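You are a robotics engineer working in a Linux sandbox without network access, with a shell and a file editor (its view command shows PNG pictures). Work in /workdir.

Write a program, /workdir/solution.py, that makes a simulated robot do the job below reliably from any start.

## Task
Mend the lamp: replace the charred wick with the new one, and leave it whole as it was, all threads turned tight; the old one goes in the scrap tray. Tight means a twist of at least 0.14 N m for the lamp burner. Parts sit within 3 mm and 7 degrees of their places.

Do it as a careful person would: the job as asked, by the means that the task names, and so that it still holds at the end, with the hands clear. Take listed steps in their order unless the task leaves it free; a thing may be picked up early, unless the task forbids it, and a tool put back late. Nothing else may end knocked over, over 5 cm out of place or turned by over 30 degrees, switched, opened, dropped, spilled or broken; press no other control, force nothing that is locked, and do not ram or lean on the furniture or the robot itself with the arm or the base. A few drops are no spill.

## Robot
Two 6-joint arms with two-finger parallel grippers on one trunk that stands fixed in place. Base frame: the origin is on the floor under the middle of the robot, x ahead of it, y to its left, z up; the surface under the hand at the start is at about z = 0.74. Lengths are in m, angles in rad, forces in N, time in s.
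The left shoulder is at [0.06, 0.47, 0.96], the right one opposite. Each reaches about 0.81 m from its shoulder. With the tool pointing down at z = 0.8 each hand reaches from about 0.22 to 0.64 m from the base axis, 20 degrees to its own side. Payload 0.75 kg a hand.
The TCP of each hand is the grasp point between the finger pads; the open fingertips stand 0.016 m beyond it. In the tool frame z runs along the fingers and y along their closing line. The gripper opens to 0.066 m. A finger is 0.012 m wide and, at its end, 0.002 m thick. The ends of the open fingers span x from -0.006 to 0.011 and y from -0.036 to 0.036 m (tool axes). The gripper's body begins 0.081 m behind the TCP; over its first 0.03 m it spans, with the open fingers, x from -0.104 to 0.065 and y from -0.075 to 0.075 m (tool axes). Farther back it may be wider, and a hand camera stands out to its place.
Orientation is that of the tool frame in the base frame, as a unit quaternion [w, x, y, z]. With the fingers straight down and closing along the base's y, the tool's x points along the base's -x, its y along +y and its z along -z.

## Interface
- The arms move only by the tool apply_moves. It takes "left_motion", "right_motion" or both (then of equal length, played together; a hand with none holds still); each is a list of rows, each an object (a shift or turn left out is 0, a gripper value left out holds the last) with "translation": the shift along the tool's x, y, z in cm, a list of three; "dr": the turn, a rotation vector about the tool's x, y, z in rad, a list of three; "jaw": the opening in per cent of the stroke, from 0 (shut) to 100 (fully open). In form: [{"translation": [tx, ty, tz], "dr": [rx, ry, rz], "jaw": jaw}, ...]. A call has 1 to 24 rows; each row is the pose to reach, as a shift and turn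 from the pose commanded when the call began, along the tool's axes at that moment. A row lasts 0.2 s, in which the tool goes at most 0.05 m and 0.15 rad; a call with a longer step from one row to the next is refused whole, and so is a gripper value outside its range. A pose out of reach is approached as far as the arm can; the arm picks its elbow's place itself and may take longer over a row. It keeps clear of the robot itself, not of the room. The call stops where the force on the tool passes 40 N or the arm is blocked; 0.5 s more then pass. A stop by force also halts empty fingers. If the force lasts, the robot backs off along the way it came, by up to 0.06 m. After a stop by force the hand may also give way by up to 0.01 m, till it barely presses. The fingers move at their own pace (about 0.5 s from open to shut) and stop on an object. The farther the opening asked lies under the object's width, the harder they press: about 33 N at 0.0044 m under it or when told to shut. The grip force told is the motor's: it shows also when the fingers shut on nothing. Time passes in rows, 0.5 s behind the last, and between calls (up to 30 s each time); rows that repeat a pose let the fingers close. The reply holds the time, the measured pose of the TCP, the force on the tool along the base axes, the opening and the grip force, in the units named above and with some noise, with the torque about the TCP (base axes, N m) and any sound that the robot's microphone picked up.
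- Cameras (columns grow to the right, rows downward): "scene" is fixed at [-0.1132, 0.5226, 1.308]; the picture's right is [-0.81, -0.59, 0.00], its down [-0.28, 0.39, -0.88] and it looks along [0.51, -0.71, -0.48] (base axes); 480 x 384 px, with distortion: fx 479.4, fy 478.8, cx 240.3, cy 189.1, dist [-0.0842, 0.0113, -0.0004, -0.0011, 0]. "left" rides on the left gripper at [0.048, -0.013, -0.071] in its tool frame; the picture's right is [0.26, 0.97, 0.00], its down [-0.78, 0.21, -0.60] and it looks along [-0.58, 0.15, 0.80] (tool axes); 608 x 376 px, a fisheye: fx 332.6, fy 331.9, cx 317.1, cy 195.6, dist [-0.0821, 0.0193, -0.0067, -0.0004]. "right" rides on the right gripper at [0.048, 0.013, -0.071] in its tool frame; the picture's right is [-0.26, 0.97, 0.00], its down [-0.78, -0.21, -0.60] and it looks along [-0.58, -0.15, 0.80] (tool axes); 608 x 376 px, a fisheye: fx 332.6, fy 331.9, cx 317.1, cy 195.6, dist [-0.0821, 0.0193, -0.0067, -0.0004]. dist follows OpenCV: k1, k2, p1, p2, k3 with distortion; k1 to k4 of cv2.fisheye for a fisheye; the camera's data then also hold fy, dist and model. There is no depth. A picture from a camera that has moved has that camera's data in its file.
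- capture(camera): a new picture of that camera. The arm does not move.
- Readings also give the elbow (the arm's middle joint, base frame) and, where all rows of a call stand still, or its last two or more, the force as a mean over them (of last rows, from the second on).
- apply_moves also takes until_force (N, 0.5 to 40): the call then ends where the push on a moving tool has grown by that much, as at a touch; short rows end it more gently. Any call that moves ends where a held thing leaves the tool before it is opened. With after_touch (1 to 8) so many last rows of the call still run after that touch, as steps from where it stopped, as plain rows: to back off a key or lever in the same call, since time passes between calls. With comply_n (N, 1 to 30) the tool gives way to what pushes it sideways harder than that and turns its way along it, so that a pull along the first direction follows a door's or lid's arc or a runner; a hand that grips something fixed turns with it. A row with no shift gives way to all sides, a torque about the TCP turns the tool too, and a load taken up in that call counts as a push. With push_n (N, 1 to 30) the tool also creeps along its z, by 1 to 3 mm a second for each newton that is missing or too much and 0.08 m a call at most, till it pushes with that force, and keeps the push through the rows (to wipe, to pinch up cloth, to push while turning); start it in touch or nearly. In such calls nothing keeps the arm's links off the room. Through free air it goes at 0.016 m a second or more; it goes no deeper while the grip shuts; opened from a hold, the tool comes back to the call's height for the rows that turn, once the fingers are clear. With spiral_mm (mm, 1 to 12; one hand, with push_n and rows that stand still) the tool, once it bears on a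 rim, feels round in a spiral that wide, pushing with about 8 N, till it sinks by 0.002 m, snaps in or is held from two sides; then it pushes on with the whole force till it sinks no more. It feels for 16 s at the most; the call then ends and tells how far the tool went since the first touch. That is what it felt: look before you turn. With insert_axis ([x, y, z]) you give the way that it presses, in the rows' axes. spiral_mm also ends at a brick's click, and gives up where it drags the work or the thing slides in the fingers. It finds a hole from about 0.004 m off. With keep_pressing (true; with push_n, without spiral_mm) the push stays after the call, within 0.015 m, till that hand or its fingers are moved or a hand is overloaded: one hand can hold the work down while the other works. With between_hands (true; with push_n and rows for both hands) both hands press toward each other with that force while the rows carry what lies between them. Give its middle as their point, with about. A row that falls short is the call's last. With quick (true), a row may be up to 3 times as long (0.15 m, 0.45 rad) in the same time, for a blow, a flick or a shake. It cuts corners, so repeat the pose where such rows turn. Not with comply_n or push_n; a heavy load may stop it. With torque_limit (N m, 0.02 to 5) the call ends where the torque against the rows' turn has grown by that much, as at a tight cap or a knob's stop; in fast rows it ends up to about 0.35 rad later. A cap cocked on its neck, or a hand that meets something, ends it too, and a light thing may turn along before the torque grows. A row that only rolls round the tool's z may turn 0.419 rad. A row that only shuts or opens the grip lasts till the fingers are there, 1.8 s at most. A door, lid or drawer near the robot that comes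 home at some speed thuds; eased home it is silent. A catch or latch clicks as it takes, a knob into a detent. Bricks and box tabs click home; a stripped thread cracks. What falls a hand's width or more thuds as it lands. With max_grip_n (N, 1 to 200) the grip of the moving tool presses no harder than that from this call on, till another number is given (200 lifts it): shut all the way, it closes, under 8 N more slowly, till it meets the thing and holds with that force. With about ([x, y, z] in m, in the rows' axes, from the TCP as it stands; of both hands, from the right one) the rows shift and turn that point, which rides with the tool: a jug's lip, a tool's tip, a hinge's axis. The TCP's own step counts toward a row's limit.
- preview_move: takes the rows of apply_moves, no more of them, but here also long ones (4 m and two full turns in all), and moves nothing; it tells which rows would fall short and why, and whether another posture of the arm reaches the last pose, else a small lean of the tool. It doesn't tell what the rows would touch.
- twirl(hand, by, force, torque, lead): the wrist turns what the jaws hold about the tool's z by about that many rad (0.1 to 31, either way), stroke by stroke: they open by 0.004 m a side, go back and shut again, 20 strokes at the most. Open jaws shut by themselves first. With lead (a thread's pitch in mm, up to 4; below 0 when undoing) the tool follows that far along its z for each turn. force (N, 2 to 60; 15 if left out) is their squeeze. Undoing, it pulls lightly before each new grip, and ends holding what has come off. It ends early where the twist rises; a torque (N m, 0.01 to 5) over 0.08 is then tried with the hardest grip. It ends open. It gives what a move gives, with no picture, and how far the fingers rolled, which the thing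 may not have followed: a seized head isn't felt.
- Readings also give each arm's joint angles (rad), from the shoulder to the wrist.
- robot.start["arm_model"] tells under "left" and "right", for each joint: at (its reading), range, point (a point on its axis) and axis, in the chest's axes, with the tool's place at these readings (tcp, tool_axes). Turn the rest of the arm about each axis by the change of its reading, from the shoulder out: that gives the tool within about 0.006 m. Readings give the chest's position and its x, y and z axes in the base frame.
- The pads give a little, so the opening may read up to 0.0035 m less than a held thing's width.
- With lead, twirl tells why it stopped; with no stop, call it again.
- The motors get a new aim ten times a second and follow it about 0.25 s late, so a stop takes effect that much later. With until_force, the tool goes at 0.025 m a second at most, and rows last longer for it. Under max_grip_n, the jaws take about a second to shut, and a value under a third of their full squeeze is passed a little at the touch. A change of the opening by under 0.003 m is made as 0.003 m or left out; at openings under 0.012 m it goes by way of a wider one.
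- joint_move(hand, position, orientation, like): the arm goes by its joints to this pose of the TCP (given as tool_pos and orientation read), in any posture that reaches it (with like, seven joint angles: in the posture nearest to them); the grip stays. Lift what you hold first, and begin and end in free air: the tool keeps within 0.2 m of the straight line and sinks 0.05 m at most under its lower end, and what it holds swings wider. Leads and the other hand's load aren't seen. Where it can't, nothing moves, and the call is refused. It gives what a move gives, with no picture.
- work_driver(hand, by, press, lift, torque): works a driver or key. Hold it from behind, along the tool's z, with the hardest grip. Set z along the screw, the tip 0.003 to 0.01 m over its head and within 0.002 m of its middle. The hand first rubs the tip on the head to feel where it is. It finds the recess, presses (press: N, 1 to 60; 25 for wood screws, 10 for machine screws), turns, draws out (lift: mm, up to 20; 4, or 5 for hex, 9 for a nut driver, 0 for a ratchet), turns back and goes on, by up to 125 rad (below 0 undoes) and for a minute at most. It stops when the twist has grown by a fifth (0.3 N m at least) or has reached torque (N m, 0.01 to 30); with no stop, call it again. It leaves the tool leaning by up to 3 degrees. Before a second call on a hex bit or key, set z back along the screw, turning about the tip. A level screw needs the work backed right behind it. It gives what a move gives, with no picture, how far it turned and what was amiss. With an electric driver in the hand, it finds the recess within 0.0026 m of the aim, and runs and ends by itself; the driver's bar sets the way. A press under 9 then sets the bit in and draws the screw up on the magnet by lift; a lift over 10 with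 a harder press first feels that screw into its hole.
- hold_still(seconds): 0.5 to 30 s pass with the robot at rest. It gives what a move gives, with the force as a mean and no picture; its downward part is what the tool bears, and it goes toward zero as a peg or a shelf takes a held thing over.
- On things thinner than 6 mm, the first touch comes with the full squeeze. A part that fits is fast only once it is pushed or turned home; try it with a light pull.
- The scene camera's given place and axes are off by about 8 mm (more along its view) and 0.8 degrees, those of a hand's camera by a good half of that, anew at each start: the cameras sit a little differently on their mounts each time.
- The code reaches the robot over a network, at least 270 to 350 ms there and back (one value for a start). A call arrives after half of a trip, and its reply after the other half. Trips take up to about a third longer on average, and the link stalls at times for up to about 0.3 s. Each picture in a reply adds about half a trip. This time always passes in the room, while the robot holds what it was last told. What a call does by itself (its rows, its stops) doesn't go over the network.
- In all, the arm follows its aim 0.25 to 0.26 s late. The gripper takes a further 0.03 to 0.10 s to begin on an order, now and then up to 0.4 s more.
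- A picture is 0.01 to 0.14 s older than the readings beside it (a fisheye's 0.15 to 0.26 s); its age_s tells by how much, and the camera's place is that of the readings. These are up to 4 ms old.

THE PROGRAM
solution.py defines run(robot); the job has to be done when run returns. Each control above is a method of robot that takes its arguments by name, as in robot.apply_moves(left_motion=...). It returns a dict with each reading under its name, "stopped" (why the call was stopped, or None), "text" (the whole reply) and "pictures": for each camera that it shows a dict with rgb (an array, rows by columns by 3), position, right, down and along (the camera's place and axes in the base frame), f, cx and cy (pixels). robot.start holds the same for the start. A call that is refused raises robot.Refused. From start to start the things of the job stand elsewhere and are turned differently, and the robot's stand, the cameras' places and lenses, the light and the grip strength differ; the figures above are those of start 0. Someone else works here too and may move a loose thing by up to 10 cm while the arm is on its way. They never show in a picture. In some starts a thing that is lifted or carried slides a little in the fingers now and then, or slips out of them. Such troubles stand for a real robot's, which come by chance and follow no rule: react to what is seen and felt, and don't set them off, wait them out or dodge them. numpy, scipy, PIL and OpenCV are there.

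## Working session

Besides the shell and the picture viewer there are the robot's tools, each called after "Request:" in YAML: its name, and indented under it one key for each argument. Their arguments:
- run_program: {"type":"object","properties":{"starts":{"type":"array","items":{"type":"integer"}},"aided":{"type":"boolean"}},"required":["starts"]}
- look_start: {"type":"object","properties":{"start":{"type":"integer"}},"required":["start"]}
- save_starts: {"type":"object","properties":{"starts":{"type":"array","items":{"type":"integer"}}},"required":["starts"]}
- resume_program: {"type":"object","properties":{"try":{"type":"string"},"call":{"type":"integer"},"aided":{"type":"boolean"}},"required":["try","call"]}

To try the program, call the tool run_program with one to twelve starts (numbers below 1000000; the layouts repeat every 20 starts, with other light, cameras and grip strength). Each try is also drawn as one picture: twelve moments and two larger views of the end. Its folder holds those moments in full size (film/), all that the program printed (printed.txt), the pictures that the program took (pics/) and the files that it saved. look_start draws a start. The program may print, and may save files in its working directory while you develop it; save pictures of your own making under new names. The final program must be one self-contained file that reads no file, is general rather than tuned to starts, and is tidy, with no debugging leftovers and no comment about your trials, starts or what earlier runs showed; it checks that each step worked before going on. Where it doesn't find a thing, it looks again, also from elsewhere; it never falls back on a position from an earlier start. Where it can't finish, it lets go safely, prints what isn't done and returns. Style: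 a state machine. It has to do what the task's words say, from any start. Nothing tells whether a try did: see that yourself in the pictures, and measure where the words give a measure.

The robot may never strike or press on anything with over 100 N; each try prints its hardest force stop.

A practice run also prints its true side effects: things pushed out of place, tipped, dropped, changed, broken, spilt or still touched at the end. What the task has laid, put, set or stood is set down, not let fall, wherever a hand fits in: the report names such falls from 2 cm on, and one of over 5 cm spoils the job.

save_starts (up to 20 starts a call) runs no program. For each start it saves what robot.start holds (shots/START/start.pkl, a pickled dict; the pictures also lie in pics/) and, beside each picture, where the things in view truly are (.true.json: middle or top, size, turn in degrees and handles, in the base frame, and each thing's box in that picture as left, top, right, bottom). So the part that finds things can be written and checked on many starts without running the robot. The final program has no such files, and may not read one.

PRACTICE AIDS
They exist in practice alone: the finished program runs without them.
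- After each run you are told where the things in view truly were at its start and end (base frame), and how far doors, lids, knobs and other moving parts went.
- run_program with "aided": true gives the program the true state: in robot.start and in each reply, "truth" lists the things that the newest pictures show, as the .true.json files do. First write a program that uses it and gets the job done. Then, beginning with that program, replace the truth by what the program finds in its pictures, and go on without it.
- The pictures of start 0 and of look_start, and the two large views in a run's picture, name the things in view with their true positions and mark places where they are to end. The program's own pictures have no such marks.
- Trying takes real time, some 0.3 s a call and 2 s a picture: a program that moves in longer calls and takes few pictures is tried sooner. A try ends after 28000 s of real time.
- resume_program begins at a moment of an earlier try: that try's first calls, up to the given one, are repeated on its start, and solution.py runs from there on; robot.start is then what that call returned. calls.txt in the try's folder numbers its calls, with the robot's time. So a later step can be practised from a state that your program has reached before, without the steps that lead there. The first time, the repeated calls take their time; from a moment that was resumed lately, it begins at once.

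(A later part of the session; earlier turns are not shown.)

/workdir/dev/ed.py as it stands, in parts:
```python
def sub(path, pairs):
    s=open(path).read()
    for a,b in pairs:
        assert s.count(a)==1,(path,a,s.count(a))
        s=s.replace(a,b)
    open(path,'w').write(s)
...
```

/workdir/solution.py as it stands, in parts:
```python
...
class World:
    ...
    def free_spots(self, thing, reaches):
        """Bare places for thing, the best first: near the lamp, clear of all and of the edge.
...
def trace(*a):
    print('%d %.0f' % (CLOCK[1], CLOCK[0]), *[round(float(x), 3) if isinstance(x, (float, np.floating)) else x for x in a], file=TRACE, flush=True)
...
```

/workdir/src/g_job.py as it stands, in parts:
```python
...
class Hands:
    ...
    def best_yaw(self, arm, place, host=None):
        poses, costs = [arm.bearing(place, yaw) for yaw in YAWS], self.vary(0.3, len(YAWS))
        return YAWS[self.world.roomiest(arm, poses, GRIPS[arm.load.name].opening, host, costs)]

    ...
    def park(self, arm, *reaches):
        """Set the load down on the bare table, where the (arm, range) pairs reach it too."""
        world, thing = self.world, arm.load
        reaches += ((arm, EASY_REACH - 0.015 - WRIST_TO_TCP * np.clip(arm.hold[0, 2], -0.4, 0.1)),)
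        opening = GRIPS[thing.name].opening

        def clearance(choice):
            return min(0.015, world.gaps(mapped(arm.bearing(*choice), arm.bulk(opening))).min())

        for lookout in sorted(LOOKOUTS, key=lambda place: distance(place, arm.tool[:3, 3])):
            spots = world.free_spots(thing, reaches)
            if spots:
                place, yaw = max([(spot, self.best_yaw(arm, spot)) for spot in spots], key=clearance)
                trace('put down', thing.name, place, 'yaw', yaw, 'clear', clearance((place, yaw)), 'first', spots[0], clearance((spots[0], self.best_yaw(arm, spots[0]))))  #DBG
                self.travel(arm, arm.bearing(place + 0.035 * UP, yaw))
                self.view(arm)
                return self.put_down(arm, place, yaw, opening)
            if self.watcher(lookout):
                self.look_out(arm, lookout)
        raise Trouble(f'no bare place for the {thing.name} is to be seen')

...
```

```bash
cd /workdir && cat > /tmp/e3.py <<'EOF'
exec(open('/workdir/dev/ed.py').read())
sub('src/g_job.py', [('''            spots = world.free_spots(thing, reaches)
            if spots:
                place, yaw = max([(spot, self.best_yaw(arm, spot)) for spot in spots], key=clearance)
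                trace('put down', thing.name, place, 'yaw', yaw, 'clear', clearance((place, yaw)), 'first', spots[0], clearance((spots[0], self.best_yaw(arm, spots[0]))))  #DBG
''','''            choices = [(spot, self.best_yaw(arm, spot)) for spot in world.free_spots(thing, reaches)]
            if choices:
                place, yaw = max(choices, key=clearance)
                trace('put down', thing.name, place, 'yaw', yaw, 'clear', clearance((place, yaw)), 'first', choices[0], clearance(choices[0]))  #DBG
''')])
EOF
python3 /tmp/e3.py; python3 build.py final && python3 dev/lint.py; awk 'length>100{print FILENAME": "FNR": "length}' solution.py; grep -h "put down" runs/046_start*/trace.txt | cut -c1-140; cat src/b_shapes.py
```

```text
1919 lines
unused local outline {'eye'}
undefined set()
long [1600]
solution.py: 1600: 101
32 59 put down chimney [0.3  0.36 0.74] yaw 0.0 clear 0.015 first [0.3  0.36 0.74] 0.015
162 257 put down burner [0.47 0.14 0.74] yaw 0.0 clear 0.015 first [0.47 0.14 0.74] 0.015
28 56 put down chimney [0.56 0.36 0.74] yaw 0.0 clear 0.015 first [0.56 0.36 0.74] 0.015
116 196 put down burner [0.46 0.1  0.74] yaw -0.4 clear 0.015 first [0.46 0.1  0.74] 0.015
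158 256 put down old wick [0.33 0.   0.74] yaw 0.0 clear 0.015 first [0.33 0.   0.74] 0.015
32 64 put down chimney [0.36 0.26 0.74] yaw 0.0 clear 0.015 first [0.36 0.26 0.74] 0.015
142 232 put down burner [0.38 0.03 0.74] yaw 0.0 clear 0.015 first [0.38 0.03 0.74] 0.015
30 63 put down chimney [0.49 0.17 0.74] yaw 0.0 clear 0.015 first [0.49 0.17 0.74] 0.015
115 197 put down burner [ 0.29 -0.03  0.74] yaw 0.0 clear 0.015 first [0.29 0.18 0.74] 0.014
30 59 put down chimney [0.5  0.26 0.74] yaw 0.0 clear 0.015 first [0.5  0.26 0.74] 0.015
154 248 put down burner [0.42 0.06 0.74] yaw 0.0 clear 0.015 first [0.42 0.06 0.74] 0.015
37 76 put down chimney [0.38 0.21 0.74] yaw 0.0 clear 0.015 first [0.38 0.21 0.74] 0.015
137 241 put down burner [0.55 0.24 0.74] yaw 0.0 clear 0.015 first [0.55 0.24 0.74] 0.015
39 74 put down chimney [ 0.28 -0.02  0.74] yaw 0.0 clear 0.015 first [ 0.28 -0.02  0.74] 0.015
127 210 put down burner [0.44 0.22 0.74] yaw -0.4 clear 0.015 first [0.44 0.22 0.74] 0.015
154 249 put down old wick [0.45 0.03 0.74] yaw 0.0 clear 0.015 first [0.38 0.01 0.74] 0.004
28 60 put down chimney [0.54 0.22 0.74] yaw 0.0 clear 0.015 first [0.54 0.22 0.74] 0.015
122 210 put down burner [0.37 0.19 0.74] yaw 0.0 clear 0.015 first [0.37 0.19 0.74] 0.015
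191 320 put down new wick [ 0.34 -0.    0.74] yaw 0.0 clear 0.015 first [ 0.34 -0.    0.74] 0.015
30 61 put down chimney [0.53 0.24 0.74] yaw 0.0 clear 0.015 first [0.53 0.24 0.74] 0.015
127 210 put down burner [0.32 0.27 0.74] yaw 0.0 clear 0.015 first [0.34 0.23 0.74] 0.014
32 65 put down chimney [0.49 0.26 0.74] yaw 0.0 clear 0.015 first [0.49 0.26 0.74] 0.015
114 197 put down burner [0.34 0.02 0.74] yaw -0.4 clear 0.015 first [0.34 0.02 0.74] 0.015
200 345 put down new wick [ 0.3  -0.05  0.74] yaw 0.4 clear 0.015 first [ 0.3  -0.05  0.74] 0.015
32 63 put down chimney [0.57 0.29 0.74] yaw 0.0 clear 0.015 first [0.57 0.29 0.74] 0.015
118 202 put down burner [0.41 0.06 0.74] yaw -0.4 clear 0.015 first [0.41 0.06 0.74] 0.015
147 244 put down old wick [ 0.35 -0.01  0.74] yaw 0.0 clear 0.015 first [ 0.35 -0.01  0.74] 0.015
232 390 put down new wick [ 0.35 -0.01  0.74] yaw 0.0 clear 0.015 first [ 0.35 -0.01  0.74] 0.015
34 66 put down chimney [0.51 0.31 0.74] yaw 0.0 clear 0.015 first [0.51 0.31 0.74] 0.015
124 208 put down burner [0.39 0.05 0.74] yaw 0.0 clear 0.015 first [0.39 0.05 0.74] 0.015
158 256 put down old wick [0.32 0.01 0.74] yaw 0.4 clear 0.015 first [0.32 0.01 0.74] 0.015
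227 365 put down new wick [0.32 0.01 0.74] yaw 0.0 clear 0.015 first [0.32 0.01 0.74] 0.015


# ---------------------------------------------------------------- the things' shapes

TABLE, RED, GREEN, BRASS, WHITE, CHAR, GLASS, STEEL = range(8)
COLOURS = np.array([(115, 135, 165), (170, 50, 45), (60, 130, 70), (150, 105, 30),
                    (220, 215, 205), (45, 40, 40), (180, 180, 175), (180, 180, 180)])


def wick_profile(cloth):
    return [(7.4, 0, BRASS, 0), (14, 0, BRASS, 1), (14, 3.1, BRASS, 1), (10.5, 3.1, cloth, 1),
            (10.5, 31, cloth, 1), (9.6, 32, cloth, 0), (7.4, 32, cloth, 1), (7.4, 0, cloth, 0)]


# Corners of each part's section: radius and height in mm, the material from there on, and
# whether the corner shows as an edge.
PROFILES = {
    'foot': [(0, 0, RED, 0), (56, 0, RED, 1), (56, 5.8, RED, 1), (44.3, 11.9, RED, 0),
             (52, 21.9, RED, 1), (52, 37.9, RED, 1), (42, 49, RED, 1), (16.9, 53.4, BRASS, 0),
             (16.9, 60.8, BRASS, 1), (15.4, 62, BRASS, 0), (6.6, 62, BRASS, 0),
             (6.6, 92, BRASS, 1), (5.4, 92, BRASS, 1), (5.4, 62, BRASS, 0), (0, 62, BRASS, 0)],
    'old wick': wick_profile(CHAR),
    'new wick': wick_profile(WHITE),
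    'burner': [(17.5, 0, BRASS, 0), (21, 0, BRASS, 1), (21, 11.9, BRASS, 0), (26, 11.9, BRASS, 1),
               (26, 29.1, BRASS, 1), (25, 29.1, BRASS, 0), (22.8, 27, BRASS, 1),
               (22.8, 15, BRASS, 0), (13, 15, BRASS, 0), (13, 33, BRASS, 1), (11.1, 33, BRASS, 1),
               (11.1, 11.8, BRASS, 1), (17.5, 11, BRASS, 0), (17.5, 0, BRASS, 0)],
    'chimney': [(19, 0, GLASS, 0), (22, 0, GLASS, 1), (22, 18.5, GLASS, 0), (28.8, 35, GLASS, 0),
                (28.8, 47, GLASS, 0), (17.2, 72, GLASS, 0), (22, 72, GLASS, 0),
                (22, 75.3, GLASS, 0), (17.1, 75.3, GLASS, 0), (17.1, 126, GLASS, 1),
                (14.5, 126, GLASS, 1), (14.5, 0, GLASS, 0)],
    'shade': [(57, 0, GREEN, 0), (59, 0, GREEN, 1), (59, 2.65, GREEN, 1), (20.9, 30.2, GREEN, 1),
              (20.9, 42, GREEN, 1), (17.9, 42, GREEN, 1), (17.9, 28.3, GREEN, 1),
              (57, 0, GREEN, 0)],
}
# Height of each part's underside over the table in the whole lamp.
SEATS = {'foot': 0.0, 'old wick': 0.062, 'new wick': 0.062, 'burner': 0.054, 'chimney': 0.069,
         'shade': 0.119}
THREAD, LEAD = 0.004, 0.002 / TURN  # the burner's thread: its length, and its rise per rad


def middle_of(shape, T):
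    return mapped(T, shape.height / 2 * UP)


class Round:
    """Turned parts, put together as in the lamp but for a rise of the burner or the shade.

    The parts in among hide them and form their background, but add nothing to the outline.
    """
    sure = 0.2                      # support of a fit from which on the shape counts as seen
    upright = [pose()]

    def __init__(self, parts, rise=0.0, among=()):
        seats = {part: seat + rise * (part in ('burner', 'shade')) for part, seat in SEATS.items()}
        self.seats, rows = {part: seat - seats[parts[0]] for part, seat in seats.items()}, []
        for part in [*parts, *among]:
            corners = np.array(PROFILES[part])[:, :2] / 1000 + (0, self.seats[part])
            for a, b, (_, _, material, sharp) in zip(corners, corners[1:], PROFILES[part]):
                rows.append((a, b, material, sharp, part in parts))
        self.start, self.end, self.material, self.sharp, self.own = map(np.array, zip(*rows))
        self.along = unit(self.end - self.start)
        self.normal = self.along[:, ::-1] * [1, -1]
        self.level = (self.normal * self.start).sum(1)
        self.low = np.minimum(self.start, self.end) - 1e-6
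        self.high = np.maximum(self.start, self.end) + 1e-6
        self.radius, self.height = self.high.max(0)
        self.section = np.vstack([self.start, (self.start + self.end) / 2])

    def toppled(self):
        """Poses other than upright in which the shape can rest on the origin."""
        found, middle = [], self.height / 2
        corners = np.vstack([self.start, self.start * [-1, 1]]) - (0, middle)
        hull = ConvexHull(corners)
        for (nr, nz, depth), ends in zip(hull.equations, corners[hull.simplices]):
            along = ends @ (-nz, nr)
            if nr > -1e-6 and nz > -0.99 and along.min() < 0.004 > -along.max():
                T = pose(-depth * UP, rot([0, np.arctan2(nr, -nz), 0]))
                turns = np.arange(12 if nr > 0.01 else 1) * TURN / 12
                found += [spun(T, turn) @ pose(-middle * UP) for turn in turns]
        return found

    def span(self, T):
        """The heights of the shape's lowest and highest point at pose T."""
        r, z = self.section.T * [[np.sin(lean(T))], [np.cos(lean(T))]]
        return T[2, 3] + (z - r).min(), T[2, 3] + (z + r).max()

    def cast(self, eye, rays):
        """How far each ray goes till it meets the shape, and the material there."""
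        nr, nz = self.normal.T
        k, dz = self.level - nz * eye[2], rays[:, 2:] * nz
        a = nr ** 2 * (rays[:, :2] ** 2).sum(1)[:, None] - dz ** 2
        b = nr ** 2 * (rays[:, :2] @ eye[:2])[:, None] + k * dz
        c = nr ** 2 * (eye[:2] @ eye[:2]) - k ** 2
        square = np.where(np.abs(nr) < 1e-6, 0, b * b - a * c)
        root, a = np.sqrt(np.maximum(square, 0)), np.where(np.abs(a) < 1e-12, 1e-12, a)
        reach = np.full(a.shape, np.inf)
        for t in ((-b - root) / a, (-b + root) / a):
            z = eye[2] + t * rays[:, 2:]
            r = np.hypot(eye[0] + t * rays[:, :1], eye[1] + t * rays[:, 1:2])
            hit = ((square >= 0) & (t > 0) & (z >= self.low[:, 1]) & (z <= self.high[:, 1])
                   & (r >= self.low[:, 0]) & (r <= self.high[:, 0]))
            reach = np.minimum(reach, np.where(hit, t, np.inf))
        nearest = reach.min(1)
        return nearest, np.where(np.isfinite(nearest), self.material[reach.argmin(1)], TABLE)

    def outline(self, eye, step):
        """Points and tangents of the rims and silhouette lines that can be seen from eye."""
        marks = []
        for i in np.flatnonzero(self.sharp * self.own):
            count = max(16, int(TURN * self.start[i, 0] / step))
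            marks += [(i, 0, TURN * k / count, 1) for k in range(count)]
        off_axis, bearing = np.hypot(eye[0], eye[1]), np.arctan2(eye[1], eye[0])
        for i, (nr, nz) in enumerate(self.normal):
            k = self.level[i] - nz * eye[2]
            if self.own[i] and nr > 0.05 and abs(k) < nr * off_axis:
                half = np.arccos(k / (nr * off_axis))
                length = np.linalg.norm(self.end[i] - self.start[i])
                count = int(length * off_axis / np.linalg.norm(eye) / step)
                marks += [(i, (j + 0.5) / count, bearing + side * half, 0)
                          for j in range(count) for side in (-1, 1)]
        i, share, angle, rim = np.array(marks).T
        i, rim = i.astype(int), rim[:, None] > 0
        section = self.start[i] + share[:, None] * (self.end - self.start)[i]
        out = np.stack([np.cos(angle), np.sin(angle), 0 * angle], 1)
        points = section[:, :1] * out + section[:, 1:] * UP
        slope = self.along[i, :1] * out + self.along[i, 1:] * UP
        sight = points + np.where(rim, 0, 1e-4) * out - eye
        seen = self.cast(eye, unit(sight))[0] > np.linalg.norm(sight, axis=1) - 4e-4
        return points[seen], np.where(rim, np.cross(UP, out), slope)[seen]

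    def bands(self):
        """For each stretch of the section, points on the two circles that bound it."""
        angle = np.linspace(0, TURN, 36, endpoint=False)
        ring = np.stack([np.cos(angle), np.sin(angle), 0 * angle], 1)
        return [np.vstack([r * ring + z * UP for r, z in ends])
                for ends in zip(self.start, self.end)]


class Tray:
    """The scrap tray. Its walls mirror the table, so it shows only as its opening."""
    half, corner = np.array([0.045, 0.035]), 0.008
    radius, height, floor, sure = 0.055, 0.022, 0.004, 0.35
    section = np.array([(radius, height)])
    upright = [spun(pose(), turn) for turn in np.arange(8) * np.pi / 8]

    def cast(self, eye, rays):
        reach = (self.height - eye[2]) / rays[:, 2]
        hit = (reach > 0) & (np.abs(eye[:2] + reach[:, None] * rays[:, :2]) < self.half).all(1)
        return np.where(hit, reach, np.inf), np.where(hit, STEEL, TABLE)

    def outline(self, eye, step):
        points, tangents = [], []
        for (along, out), (length, width) in zip((np.eye(3)[:2], np.eye(3)[1::-1]),
                                                 (self.half, self.half[::-1])):
            for x in np.arange(self.corner - length, length - self.corner, step):
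                points += [x * along + side * width * out + self.height * UP for side in (-1, 1)]
                tangents += [along, along]
        return np.array(points), np.array(tangents)
```

```bash
cd /workdir && cat src/c_view.py src/d_spot.py
```

```text
# ---------------------------------------------------------------- pictures

# A finger in mm in the tool frame, y counted from its pad: three edges to calibrate on (each
# with its number of points and the side on which the finger lies), and two hulls that hold it.
FINGER_EDGES = [((7.77, -0.07, 16), (-2.02, -0.07, 16), np.linspace(0.2, 0.8, 8), 1),
                ((-2.02, -0.07, 16), (-22.2, 5.56, -40), np.linspace(0.04, 1, 36), 1),
                ((7.77, 2.11, 16), (15.04, 17.67, -20), np.linspace(0.04, 1, 30), -1)]
FINGER_HULLS = [
    [(7.8, 0, 16), (-2, 0, 16), (7.8, 2.2, 16), (-2, 2.2, 16), (-22.2, 5.6, -40), (15, 17.7, -20),
     (19, 26, -40), (19, 3, -40), (-22, 26, -40)],
    [(x, y, z) for x, z in ((14, -25), (26, -38), (30, -50), (-28, -55), (-22, -40))
     for y in (3, 30)]]


def on_finger(points_mm, width, side):
    return (np.array(points_mm) / 1000 + [0, width / 2, 0]) * [1, side, 1]


def sample(image, pixels):
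    """The image's values at pixels, an array of shape (rows, columns, 2)."""
    return cv2.remap(image, pixels.astype(np.float32), None, cv2.INTER_LINEAR,
                     borderMode=cv2.BORDER_REPLICATE)


def best_peak(offsets, strength, weight):
    """For each row of strength, where its local peak of most weight lies, and its index."""
    peaks = np.zeros(strength.shape, bool)
    peaks[:, 1:-1] = (strength[:, 1:-1] >= strength[:, :-2]) & (strength[:, 1:-1] > strength[:, 2:])
    rows = np.arange(len(strength))
    i = np.clip(np.argmax(np.where(peaks, weight, -1), 1), 1, len(offsets) - 2)
    a, b, c = (strength[rows, i + k] for k in (-1, 0, 1))
    fraction = np.clip(0.5 * (a - c) / np.minimum(a - 2 * b + c, -1e-6), -1, 1)
    return offsets[i] + 0.5 * fraction, (rows, i), peaks[rows, i]


class View:
    """A hand camera's picture. Points and rays are in the tool frame."""

    def __init__(self, picture, mount, width):
        self.image = np.asarray(picture['rgb'], np.float32)
        self.mount, self.width = mount, width
        self.focal = np.array([picture['f'], picture['fy']])
        self.centre = np.array([picture['cx'], picture['cy']])
        self.lens = np.r_[np.array(picture['dist'])[::-1], 1]
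        self.usable = np.zeros(self.image.shape[:2], np.uint8)
        cv2.circle(self.usable, tuple(int(c) for c in self.centre), int(0.94 * picture['f']), 1, -1)
        self.usable[:3], self.usable[-3:], self.usable[:, :3], self.usable[:, -3:] = 0, 0, 0, 0
        for side in (-1, 1):
            for hull in FINGER_HULLS:
                corners = on_finger(hull, width, side)
                share = np.linspace(0, 1, 8)[:, None, None, None]
                self.hide((share * corners + (1 - share) * corners[:, None]).reshape(-1, 3))

    def hide(self, points):
        """Leave out the part of the picture that the points span."""
        hull = cv2.convexHull(np.round(self.project(points)).astype(np.int32))
        cv2.fillConvexPoly(self.usable, hull, 0)
        cv2.polylines(self.usable, [hull], True, 0, 7)

    def hide_shape(self, shape, T):
        for band in shape.bands():
            self.hide(mapped(T, band))

    def index(self, pixels):
        """Rows and columns of the pixels, kept within the picture."""
        ij = np.clip(np.round(pixels).astype(int), 0, np.array(self.usable.shape[::-1]) - 1)
        return ij[..., 1], ij[..., 0]

    def free_ray(self):
        """The line of sight through the widest free part of the picture's upper, nearer half."""
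        room = cv2.distanceTransform(self.usable, cv2.DIST_L2, 5)
        return self.rays(np.array(cv2.minMaxLoc(room[:160])[3]))

    def bent(self, angle):
        return angle * np.polyval(self.lens, angle * angle)

    def project(self, points):
        p = mapped(inv(self.mount), points)
        r = np.hypot(p[..., 0], p[..., 1]) + 1e-12
        scale = self.bent(np.minimum(np.arctan2(r, p[..., 2]), 1.4)) / r
        return p[..., :2] * scale[..., None] * self.focal + self.centre

    def rays(self, pixels):
        m = (pixels - self.centre) / self.focal
        r = np.linalg.norm(m, axis=-1, keepdims=True) + 1e-12
        angles = np.linspace(0, 1.3, 300)
        angle = np.interp(r, self.bent(angles), angles)
        return np.concatenate([m * np.sin(angle) / r, np.cos(angle)], -1) @ self.mount[:3, :3].T

    def project_edges(self, points, tangents):
        """Pixels and normals in the picture of points on edges."""
        pixels = self.project(points)
        return pixels, unit(self.project(points + 1e-4 * tangents) - pixels)[:, ::-1] * [1, -1]

    def edge_motion(self, points, normals, pivot):
        """How edge points move across their edges as they are nudged about pivot."""
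        pixels = self.project(points)
        push = np.stack([((self.project(points + 1e-6 * e) - pixels) * normals).sum(1) / 1e-6
                         for e in np.eye(3)], 1)
        return np.hstack([push, np.cross(points - pivot, push)])

    def across(self, pixels, normals, reach):
        """Offsets along the normals, and the colours a pixel before and behind each."""
        offsets = np.arange(-reach - 1, reach + 1.01, 0.5)
        line = pixels[:, None] + offsets[:, None] * normals[:, None]
        aside = 1.2 * normals[:, None, ::-1] * [-1, 1]
        colours = sum(sample(self.image, line + k * aside) for k in (-1, 0, 1)) / 3
        return offsets[2:-2], colours[:, :-4], colours[:, 4:]


class Sight(View):
    """A view with the posture of the arm that took it."""

    def __init__(self, arm, reply):
        super().__init__(reply['pictures'][arm.name], arm.mount, arm.width)
        self.arm, self.q = arm, arm.q

    @property
    def tool(self):
        return self.arm.forward(self.q + self.arm.error)[0]


def calibrate_mount(picture, mount, width):
    """The camera's true pose on the hand, from where it sees the edges of the fingers."""
    points, tangents = [], []
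    for side in (-1, 1):
        for a, b, shares, sense in FINGER_EDGES:
            a, b = on_finger([a, b], width, side)
            points += list(a + shares[:, None] * (b - a))
            tangents += [-side * sense * unit(b - a)] * len(shares)
    points, tangents = np.array(points), np.array(tangents)
    view = View(picture, mount, width)
    dark = ((view.image.max(-1) < 110) & (np.ptp(view.image, axis=-1) < 25)).astype(np.float32)
    normals = view.project_edges(points, tangents)[1]
    rng, shift = np.random.default_rng(0), np.zeros(3)
    for spread, blur in ((0.005, 3), (0.0015, 1.5), (0.0005, 1)):
        soft, step = cv2.GaussianBlur(dark, (0, 0), blur), 1.5 * blur * normals
        shifts = shift + spread * rng.normal(size=(3000, 3))
        pixels = view.project(points - shifts[:, None])
        shift = shifts[(sample(soft, pixels - step) - sample(soft, pixels + step)).sum(1).argmax()]
    change, prior = np.r_[shift, 0, 0, 0], np.diag(np.repeat([0.004, 0.005], 3) ** -2)
    for reach, spread in ((8, 4), (5, 3), (4, 2), (3, 2), (3, 2)):
        view.mount = nudged(mount, change)
        pixels, normals = view.project_edges(points, tangents)
        offsets, inner, outer = view.across(pixels, normals, reach)
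        strength = (np.linalg.norm(outer - inner, axis=-1) * (inner.max(-1) < 130)
                    * (outer.sum(-1) > inner.sum(-1) - 10))
        miss, at, found = best_peak(offsets, strength, np.minimum(strength, 60)
                                    * np.exp(-0.5 * (offsets / spread) ** 2))
        weight = 4 * found * (strength[at] > 20) / (1 + (4 * miss / spread) ** 2)
        motion = -view.edge_motion(points, normals, view.mount[:3, 3])
        change += np.linalg.solve(motion.T * weight @ motion + prior,
                                  motion.T @ (weight * miss) - prior @ change)
    return nudged(mount, change)


# ---------------------------------------------------------------- measuring by edges

Fit = namedtuple('Fit', 'pose information support')


def log_colour(colours):
    logs = np.log(colours + 15.0)
    return logs - 0.75 * logs.mean(-1, keepdims=True)


def expected_edges(view, shape, T):
    """Pixels, normals, colour steps and motion of the edges that shape shows at pose T."""
    eye = mapped(inv(T), view.mount[:3, 3])
    step = 3 * np.linalg.norm(eye - shape.height / 2 * UP) / view.focal[0]
    points, tangents = shape.outline(eye, step)
    points = mapped(T, points)
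    pixels, normals = view.project_edges(points, tangents @ T[:3, :3].T)
    seen = view.usable[view.index(pixels)] > 0
    points, pixels, normals = points[seen], pixels[seen], normals[seen]
    before, behind = (shape.cast(eye, view.rays(pixels + k * normals) @ T[:3, :3])[1]
                      for k in (-1.2, 1.2))
    steps = log_colour(COLOURS[behind]) - log_colour(COLOURS[before])
    return pixels, normals, steps, view.edge_motion(points, normals, T[:3, 3])


def edge_evidence(view, pixels, normals, steps, reach):
    """Along each normal: offsets, contrast, and how well it suits the expected edge (0 to 1)."""
    offsets, a, b = view.across(pixels, normals, reach)
    contrast = np.linalg.norm(b - a, axis=-1)
    relative = contrast / ((a + b).mean(-1) / 2 + 40)
    likeness = (unit(log_colour(b) - log_colour(a)) * unit(steps)[:, None]).sum(-1)
    likeness = np.where(steps.any(1)[:, None], np.clip(2 * likeness, 0, 1), 0.6)
    return offsets, contrast, likeness * relative ** 2 / (relative ** 2 + 0.04)


def measure(view, shape, guess, covariance):
    """Fit the shape's outline to the picture, starting at guess. Its support is 0 to 1."""
    rng, prior = np.random.default_rng(0), np.linalg.inv(covariance)
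    change, unseen = np.zeros(6), Fit(guess, None, 0.0)
    for scale in (1.0, 0.1):
        edges = expected_edges(view, shape, nudged(guess, change))
        if len(edges[0]) < 30:
            return unseen
        some = rng.permutation(len(edges[0]))[:400]
        pixels, normals, steps, motion = (e[some] for e in edges)
        search, best = scale * covariance, np.zeros(6)
        spread = np.sqrt((motion @ search * motion).sum(1).mean())
        offsets, _, evidence = edge_evidence(view, pixels, normals, steps,
                                             int(np.clip(3.5 * spread, 6, 50)))
        for count in [1500] + [600] * 6:
            spread = np.sqrt((motion @ search * motion).sum(1).mean())
            soft = gaussian_filter1d(evidence, max(1.0, 0.5 * spread), axis=1)
            soft[:, [0, -1]] = 0
            tries = best + rng.normal(size=(count, 6)) @ np.linalg.cholesky(search).T
            at = np.clip(np.round(2 * (tries @ motion.T - offsets[0])), 0, len(offsets) - 1)
            score = (soft[np.arange(len(pixels)), at.astype(int)].mean(1)
                     - 0.002 * ((change + tries) @ prior * (change + tries)).sum(1))
            elite = tries[np.argsort(-score)[:25]]
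            best, search = elite[:8].mean(0), 1.5 * np.cov(elite.T) + 0.1 * search
        change += best
    for spread in (2.0, 1.5, 1.0, 1.0):
        pixels, normals, steps, motion = expected_edges(view, shape, nudged(guess, change))
        if len(pixels) < 30:
            return unseen
        offsets, contrast, evidence = edge_evidence(view, pixels, normals, steps, 4)
        miss, at, found = best_peak(offsets, contrast,
                                    evidence * np.exp(-0.5 * (offsets / spread) ** 2))
        weight = found * evidence[at] / (1 + (2 * miss / spread) ** 2)
        information = motion.T * weight @ motion / 4
        change += np.linalg.solve(information + prior,
                                  motion.T @ (weight * miss) / 4 - prior @ change)
    return Fit(nudged(guess, change), information, weight.mean())


# ---------------------------------------------------------------- spotting by colours

def grid(xs, ys):
    """Points at table height, as an array of shape (len(xs), len(ys), 3)."""
    return np.stack(np.meshgrid(xs, ys, [TABLE_Z], indexing='ij'), -1)[:, :, 0]


TILE = 0.05
TILES = grid(np.arange(0.175, 0.7, TILE), np.arange(-0.425, 0.5, TILE)).reshape(-1, 3)


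def ramp(x, zero, one):
    return np.clip((x - zero) / (one - zero), 0, 1)


def likenesses(view):
    """For each material, how much each pixel looks like it. The blue table sets the balance."""
    r, g, b = np.moveaxis(view.image + 6, -1, 0)
    logs = np.log([r / g, b / g, (r + g + b) / 3])
    table = (logs[1] - logs[0] > 0.2) & (logs[2] > 4.25) & (view.usable > 0)
    balance = np.median(logs[:, table], 1) if table.sum() > 500 else np.array([-0.18, 0.14, 5.0])
    red, blue, light = logs - balance[:, None, None]
    table = ramp(red - blue, 0.24, 0.14) * ramp(np.abs(red + blue), 0.25, 0.15)
    grey = ramp(np.hypot(red - 0.22, blue + 0.2), 0.32, 0.18) * (1 - table)
    painted = [ramp(red, 0.4, 0.65) * ramp(blue, -0.65, -0.4),
               ramp(red, 0.1, -0.1) * ramp(blue, -0.2, -0.35)]
    brass = ramp(red, 0.1, 0.25) * ramp(blue, -0.27, -0.45)
    maps = np.array([table * ramp(light, -1.2, -0.8), *painted,
                     np.maximum(brass, 0.6 * (1 - table - sum(painted))),       # it may glare
                     grey * ramp(light, -0.9, -0.3),
                     ramp(red, 0.05, 0.2) * ramp(red, 0.8, 0.6) * ramp(light, -0.4, -0.8),
                     grey * ramp(light, -0.5, -0.1),
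                     grey])
    return np.where(view.usable > 0, maps, 0.25)


def pattern(shape, eye):
    """Points that the shape shows to eye and a fringe of table round it, with their materials
    and the groups that they form: one for each material, and four for the fringe."""
    middle = shape.height / 2 * UP
    sight = middle - eye
    across = unit(np.cross(sight, [0.01, 0, 1]))
    half = 1.4 * np.hypot(shape.radius, shape.height / 2)
    u, v = np.mgrid[-half:half:25j, -half:half:25j].reshape(2, -1, 1)
    rays = unit(sight + u * across + v * unit(np.cross(sight, across)))
    reach, materials = shape.cast(eye, rays)
    hit = np.isfinite(reach)
    near = cv2.dilate(hit.reshape(25, 25).astype(np.uint8), np.ones((5, 5), np.uint8)).ravel() > 0
    points = eye + rays * np.where(hit, reach, np.linalg.norm(sight))[:, None]
    groups = np.where(hit, materials, -(u > 0)[:, 0].astype(int) - 2 * (v > 0)[:, 0])[near]
    return points[near], materials[near], groups[:, None] == np.unique(groups)


def spot(view, maps, stances):
    """The best few scores and poses at which a thing suits the maps of the picture's colours.

    Each stance (a shape, and its pose on the origin) is tried on each tile that is not bare.
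    """
    back, eye, found = inv(view.tool), mapped(view.tool, view.mount[:3, 3]), []
    whole = stances[0][0]
    count = 12 if whole.radius < 0.03 else 7
    offsets = TILE * ((np.arange(count) + 0.5) / count - 0.5)
    shifts = grid(offsets, offsets).reshape(-1, 3) * [1, 1, 0]
    for centre in TILES[np.linalg.norm(TILES - eye, axis=1) < 0.6]:
        j, i = view.index(view.project(mapped(back, centre + shifts + whole.height / 2 * UP)))
        if not view.usable[j, i][maps[TABLE, j, i] < 0.6].any():
            continue
        for shape, stance in stances:
            T = pose(centre) @ stance
            points, materials, groups = pattern(shape, mapped(inv(T), eye))
            j, i = view.index(view.project(mapped(back, mapped(T, points) + shifts[:, None])))
            shares = maps[materials, j, i] @ groups / groups.sum(0)
            scores = np.exp(np.average(np.log(shares + 0.02), 1, np.sqrt(groups.sum(0))))
            found.append((scores.max(), pose(shifts[scores.argmax()]) @ T))
    return spread_out(found, whole)[:3]


def spread_out(entries, shape):
    """Entries of score and pose, best first, without those at the place of a better one."""
    kept = []
    for entry in sorted(entries, key=lambda entry: -entry[0]):
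        if all(distance(middle_of(shape, entry[1]), middle_of(shape, other[1])) > 0.02
               for other in kept):
            kept.append(entry)
    return kept
```

```bash
cd /workdir && cat > /tmp/e4.py <<'EOF'
exec(open('/workdir/dev/ed.py').read())
sub('src/g_job.py', [('''            choices = [(spot, self.best_yaw(arm, spot)) for spot in world.free_spots(thing, reaches)]
''','''            choices = [(at, self.best_yaw(arm, at)) for at in world.free_spots(thing, reaches)]
'''),('min(0.015, world.gaps','min(0.012, world.gaps')])
EOF
python3 /tmp/e4.py; python3 build.py final && python3 dev/lint.py; cp solution.py dev/final_v9.py; rm -rf dev/src_v9; cp -r src dev/src_v9; grep -n "trace\|DBG\|true_a\|truth" solution.py | head; md5sum solution.py
```

```text
1919 lines
unused local outline {'eye'}
undefined set()
long []
53:def true_axes(columns):
602:        chest = pose(start['chest position'], true_axes(start['chest axes']))
607:        self.zero_tool = chest @ pose(model['tcp'], true_axes(model['tool_axes']))
614:        axes = true_axes([picture[key] for key in ('right', 'down', 'along')])
1047:    def traces(self, view, thing):
1069:        places = [(score, place) for score, place in self.traces(views[0], thing)
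1355:            found = self.world.traces(self.look_out(arm, lookout), thing) if arm else []
27f4bce144a7c34fec54672575f69989  solution.py
```

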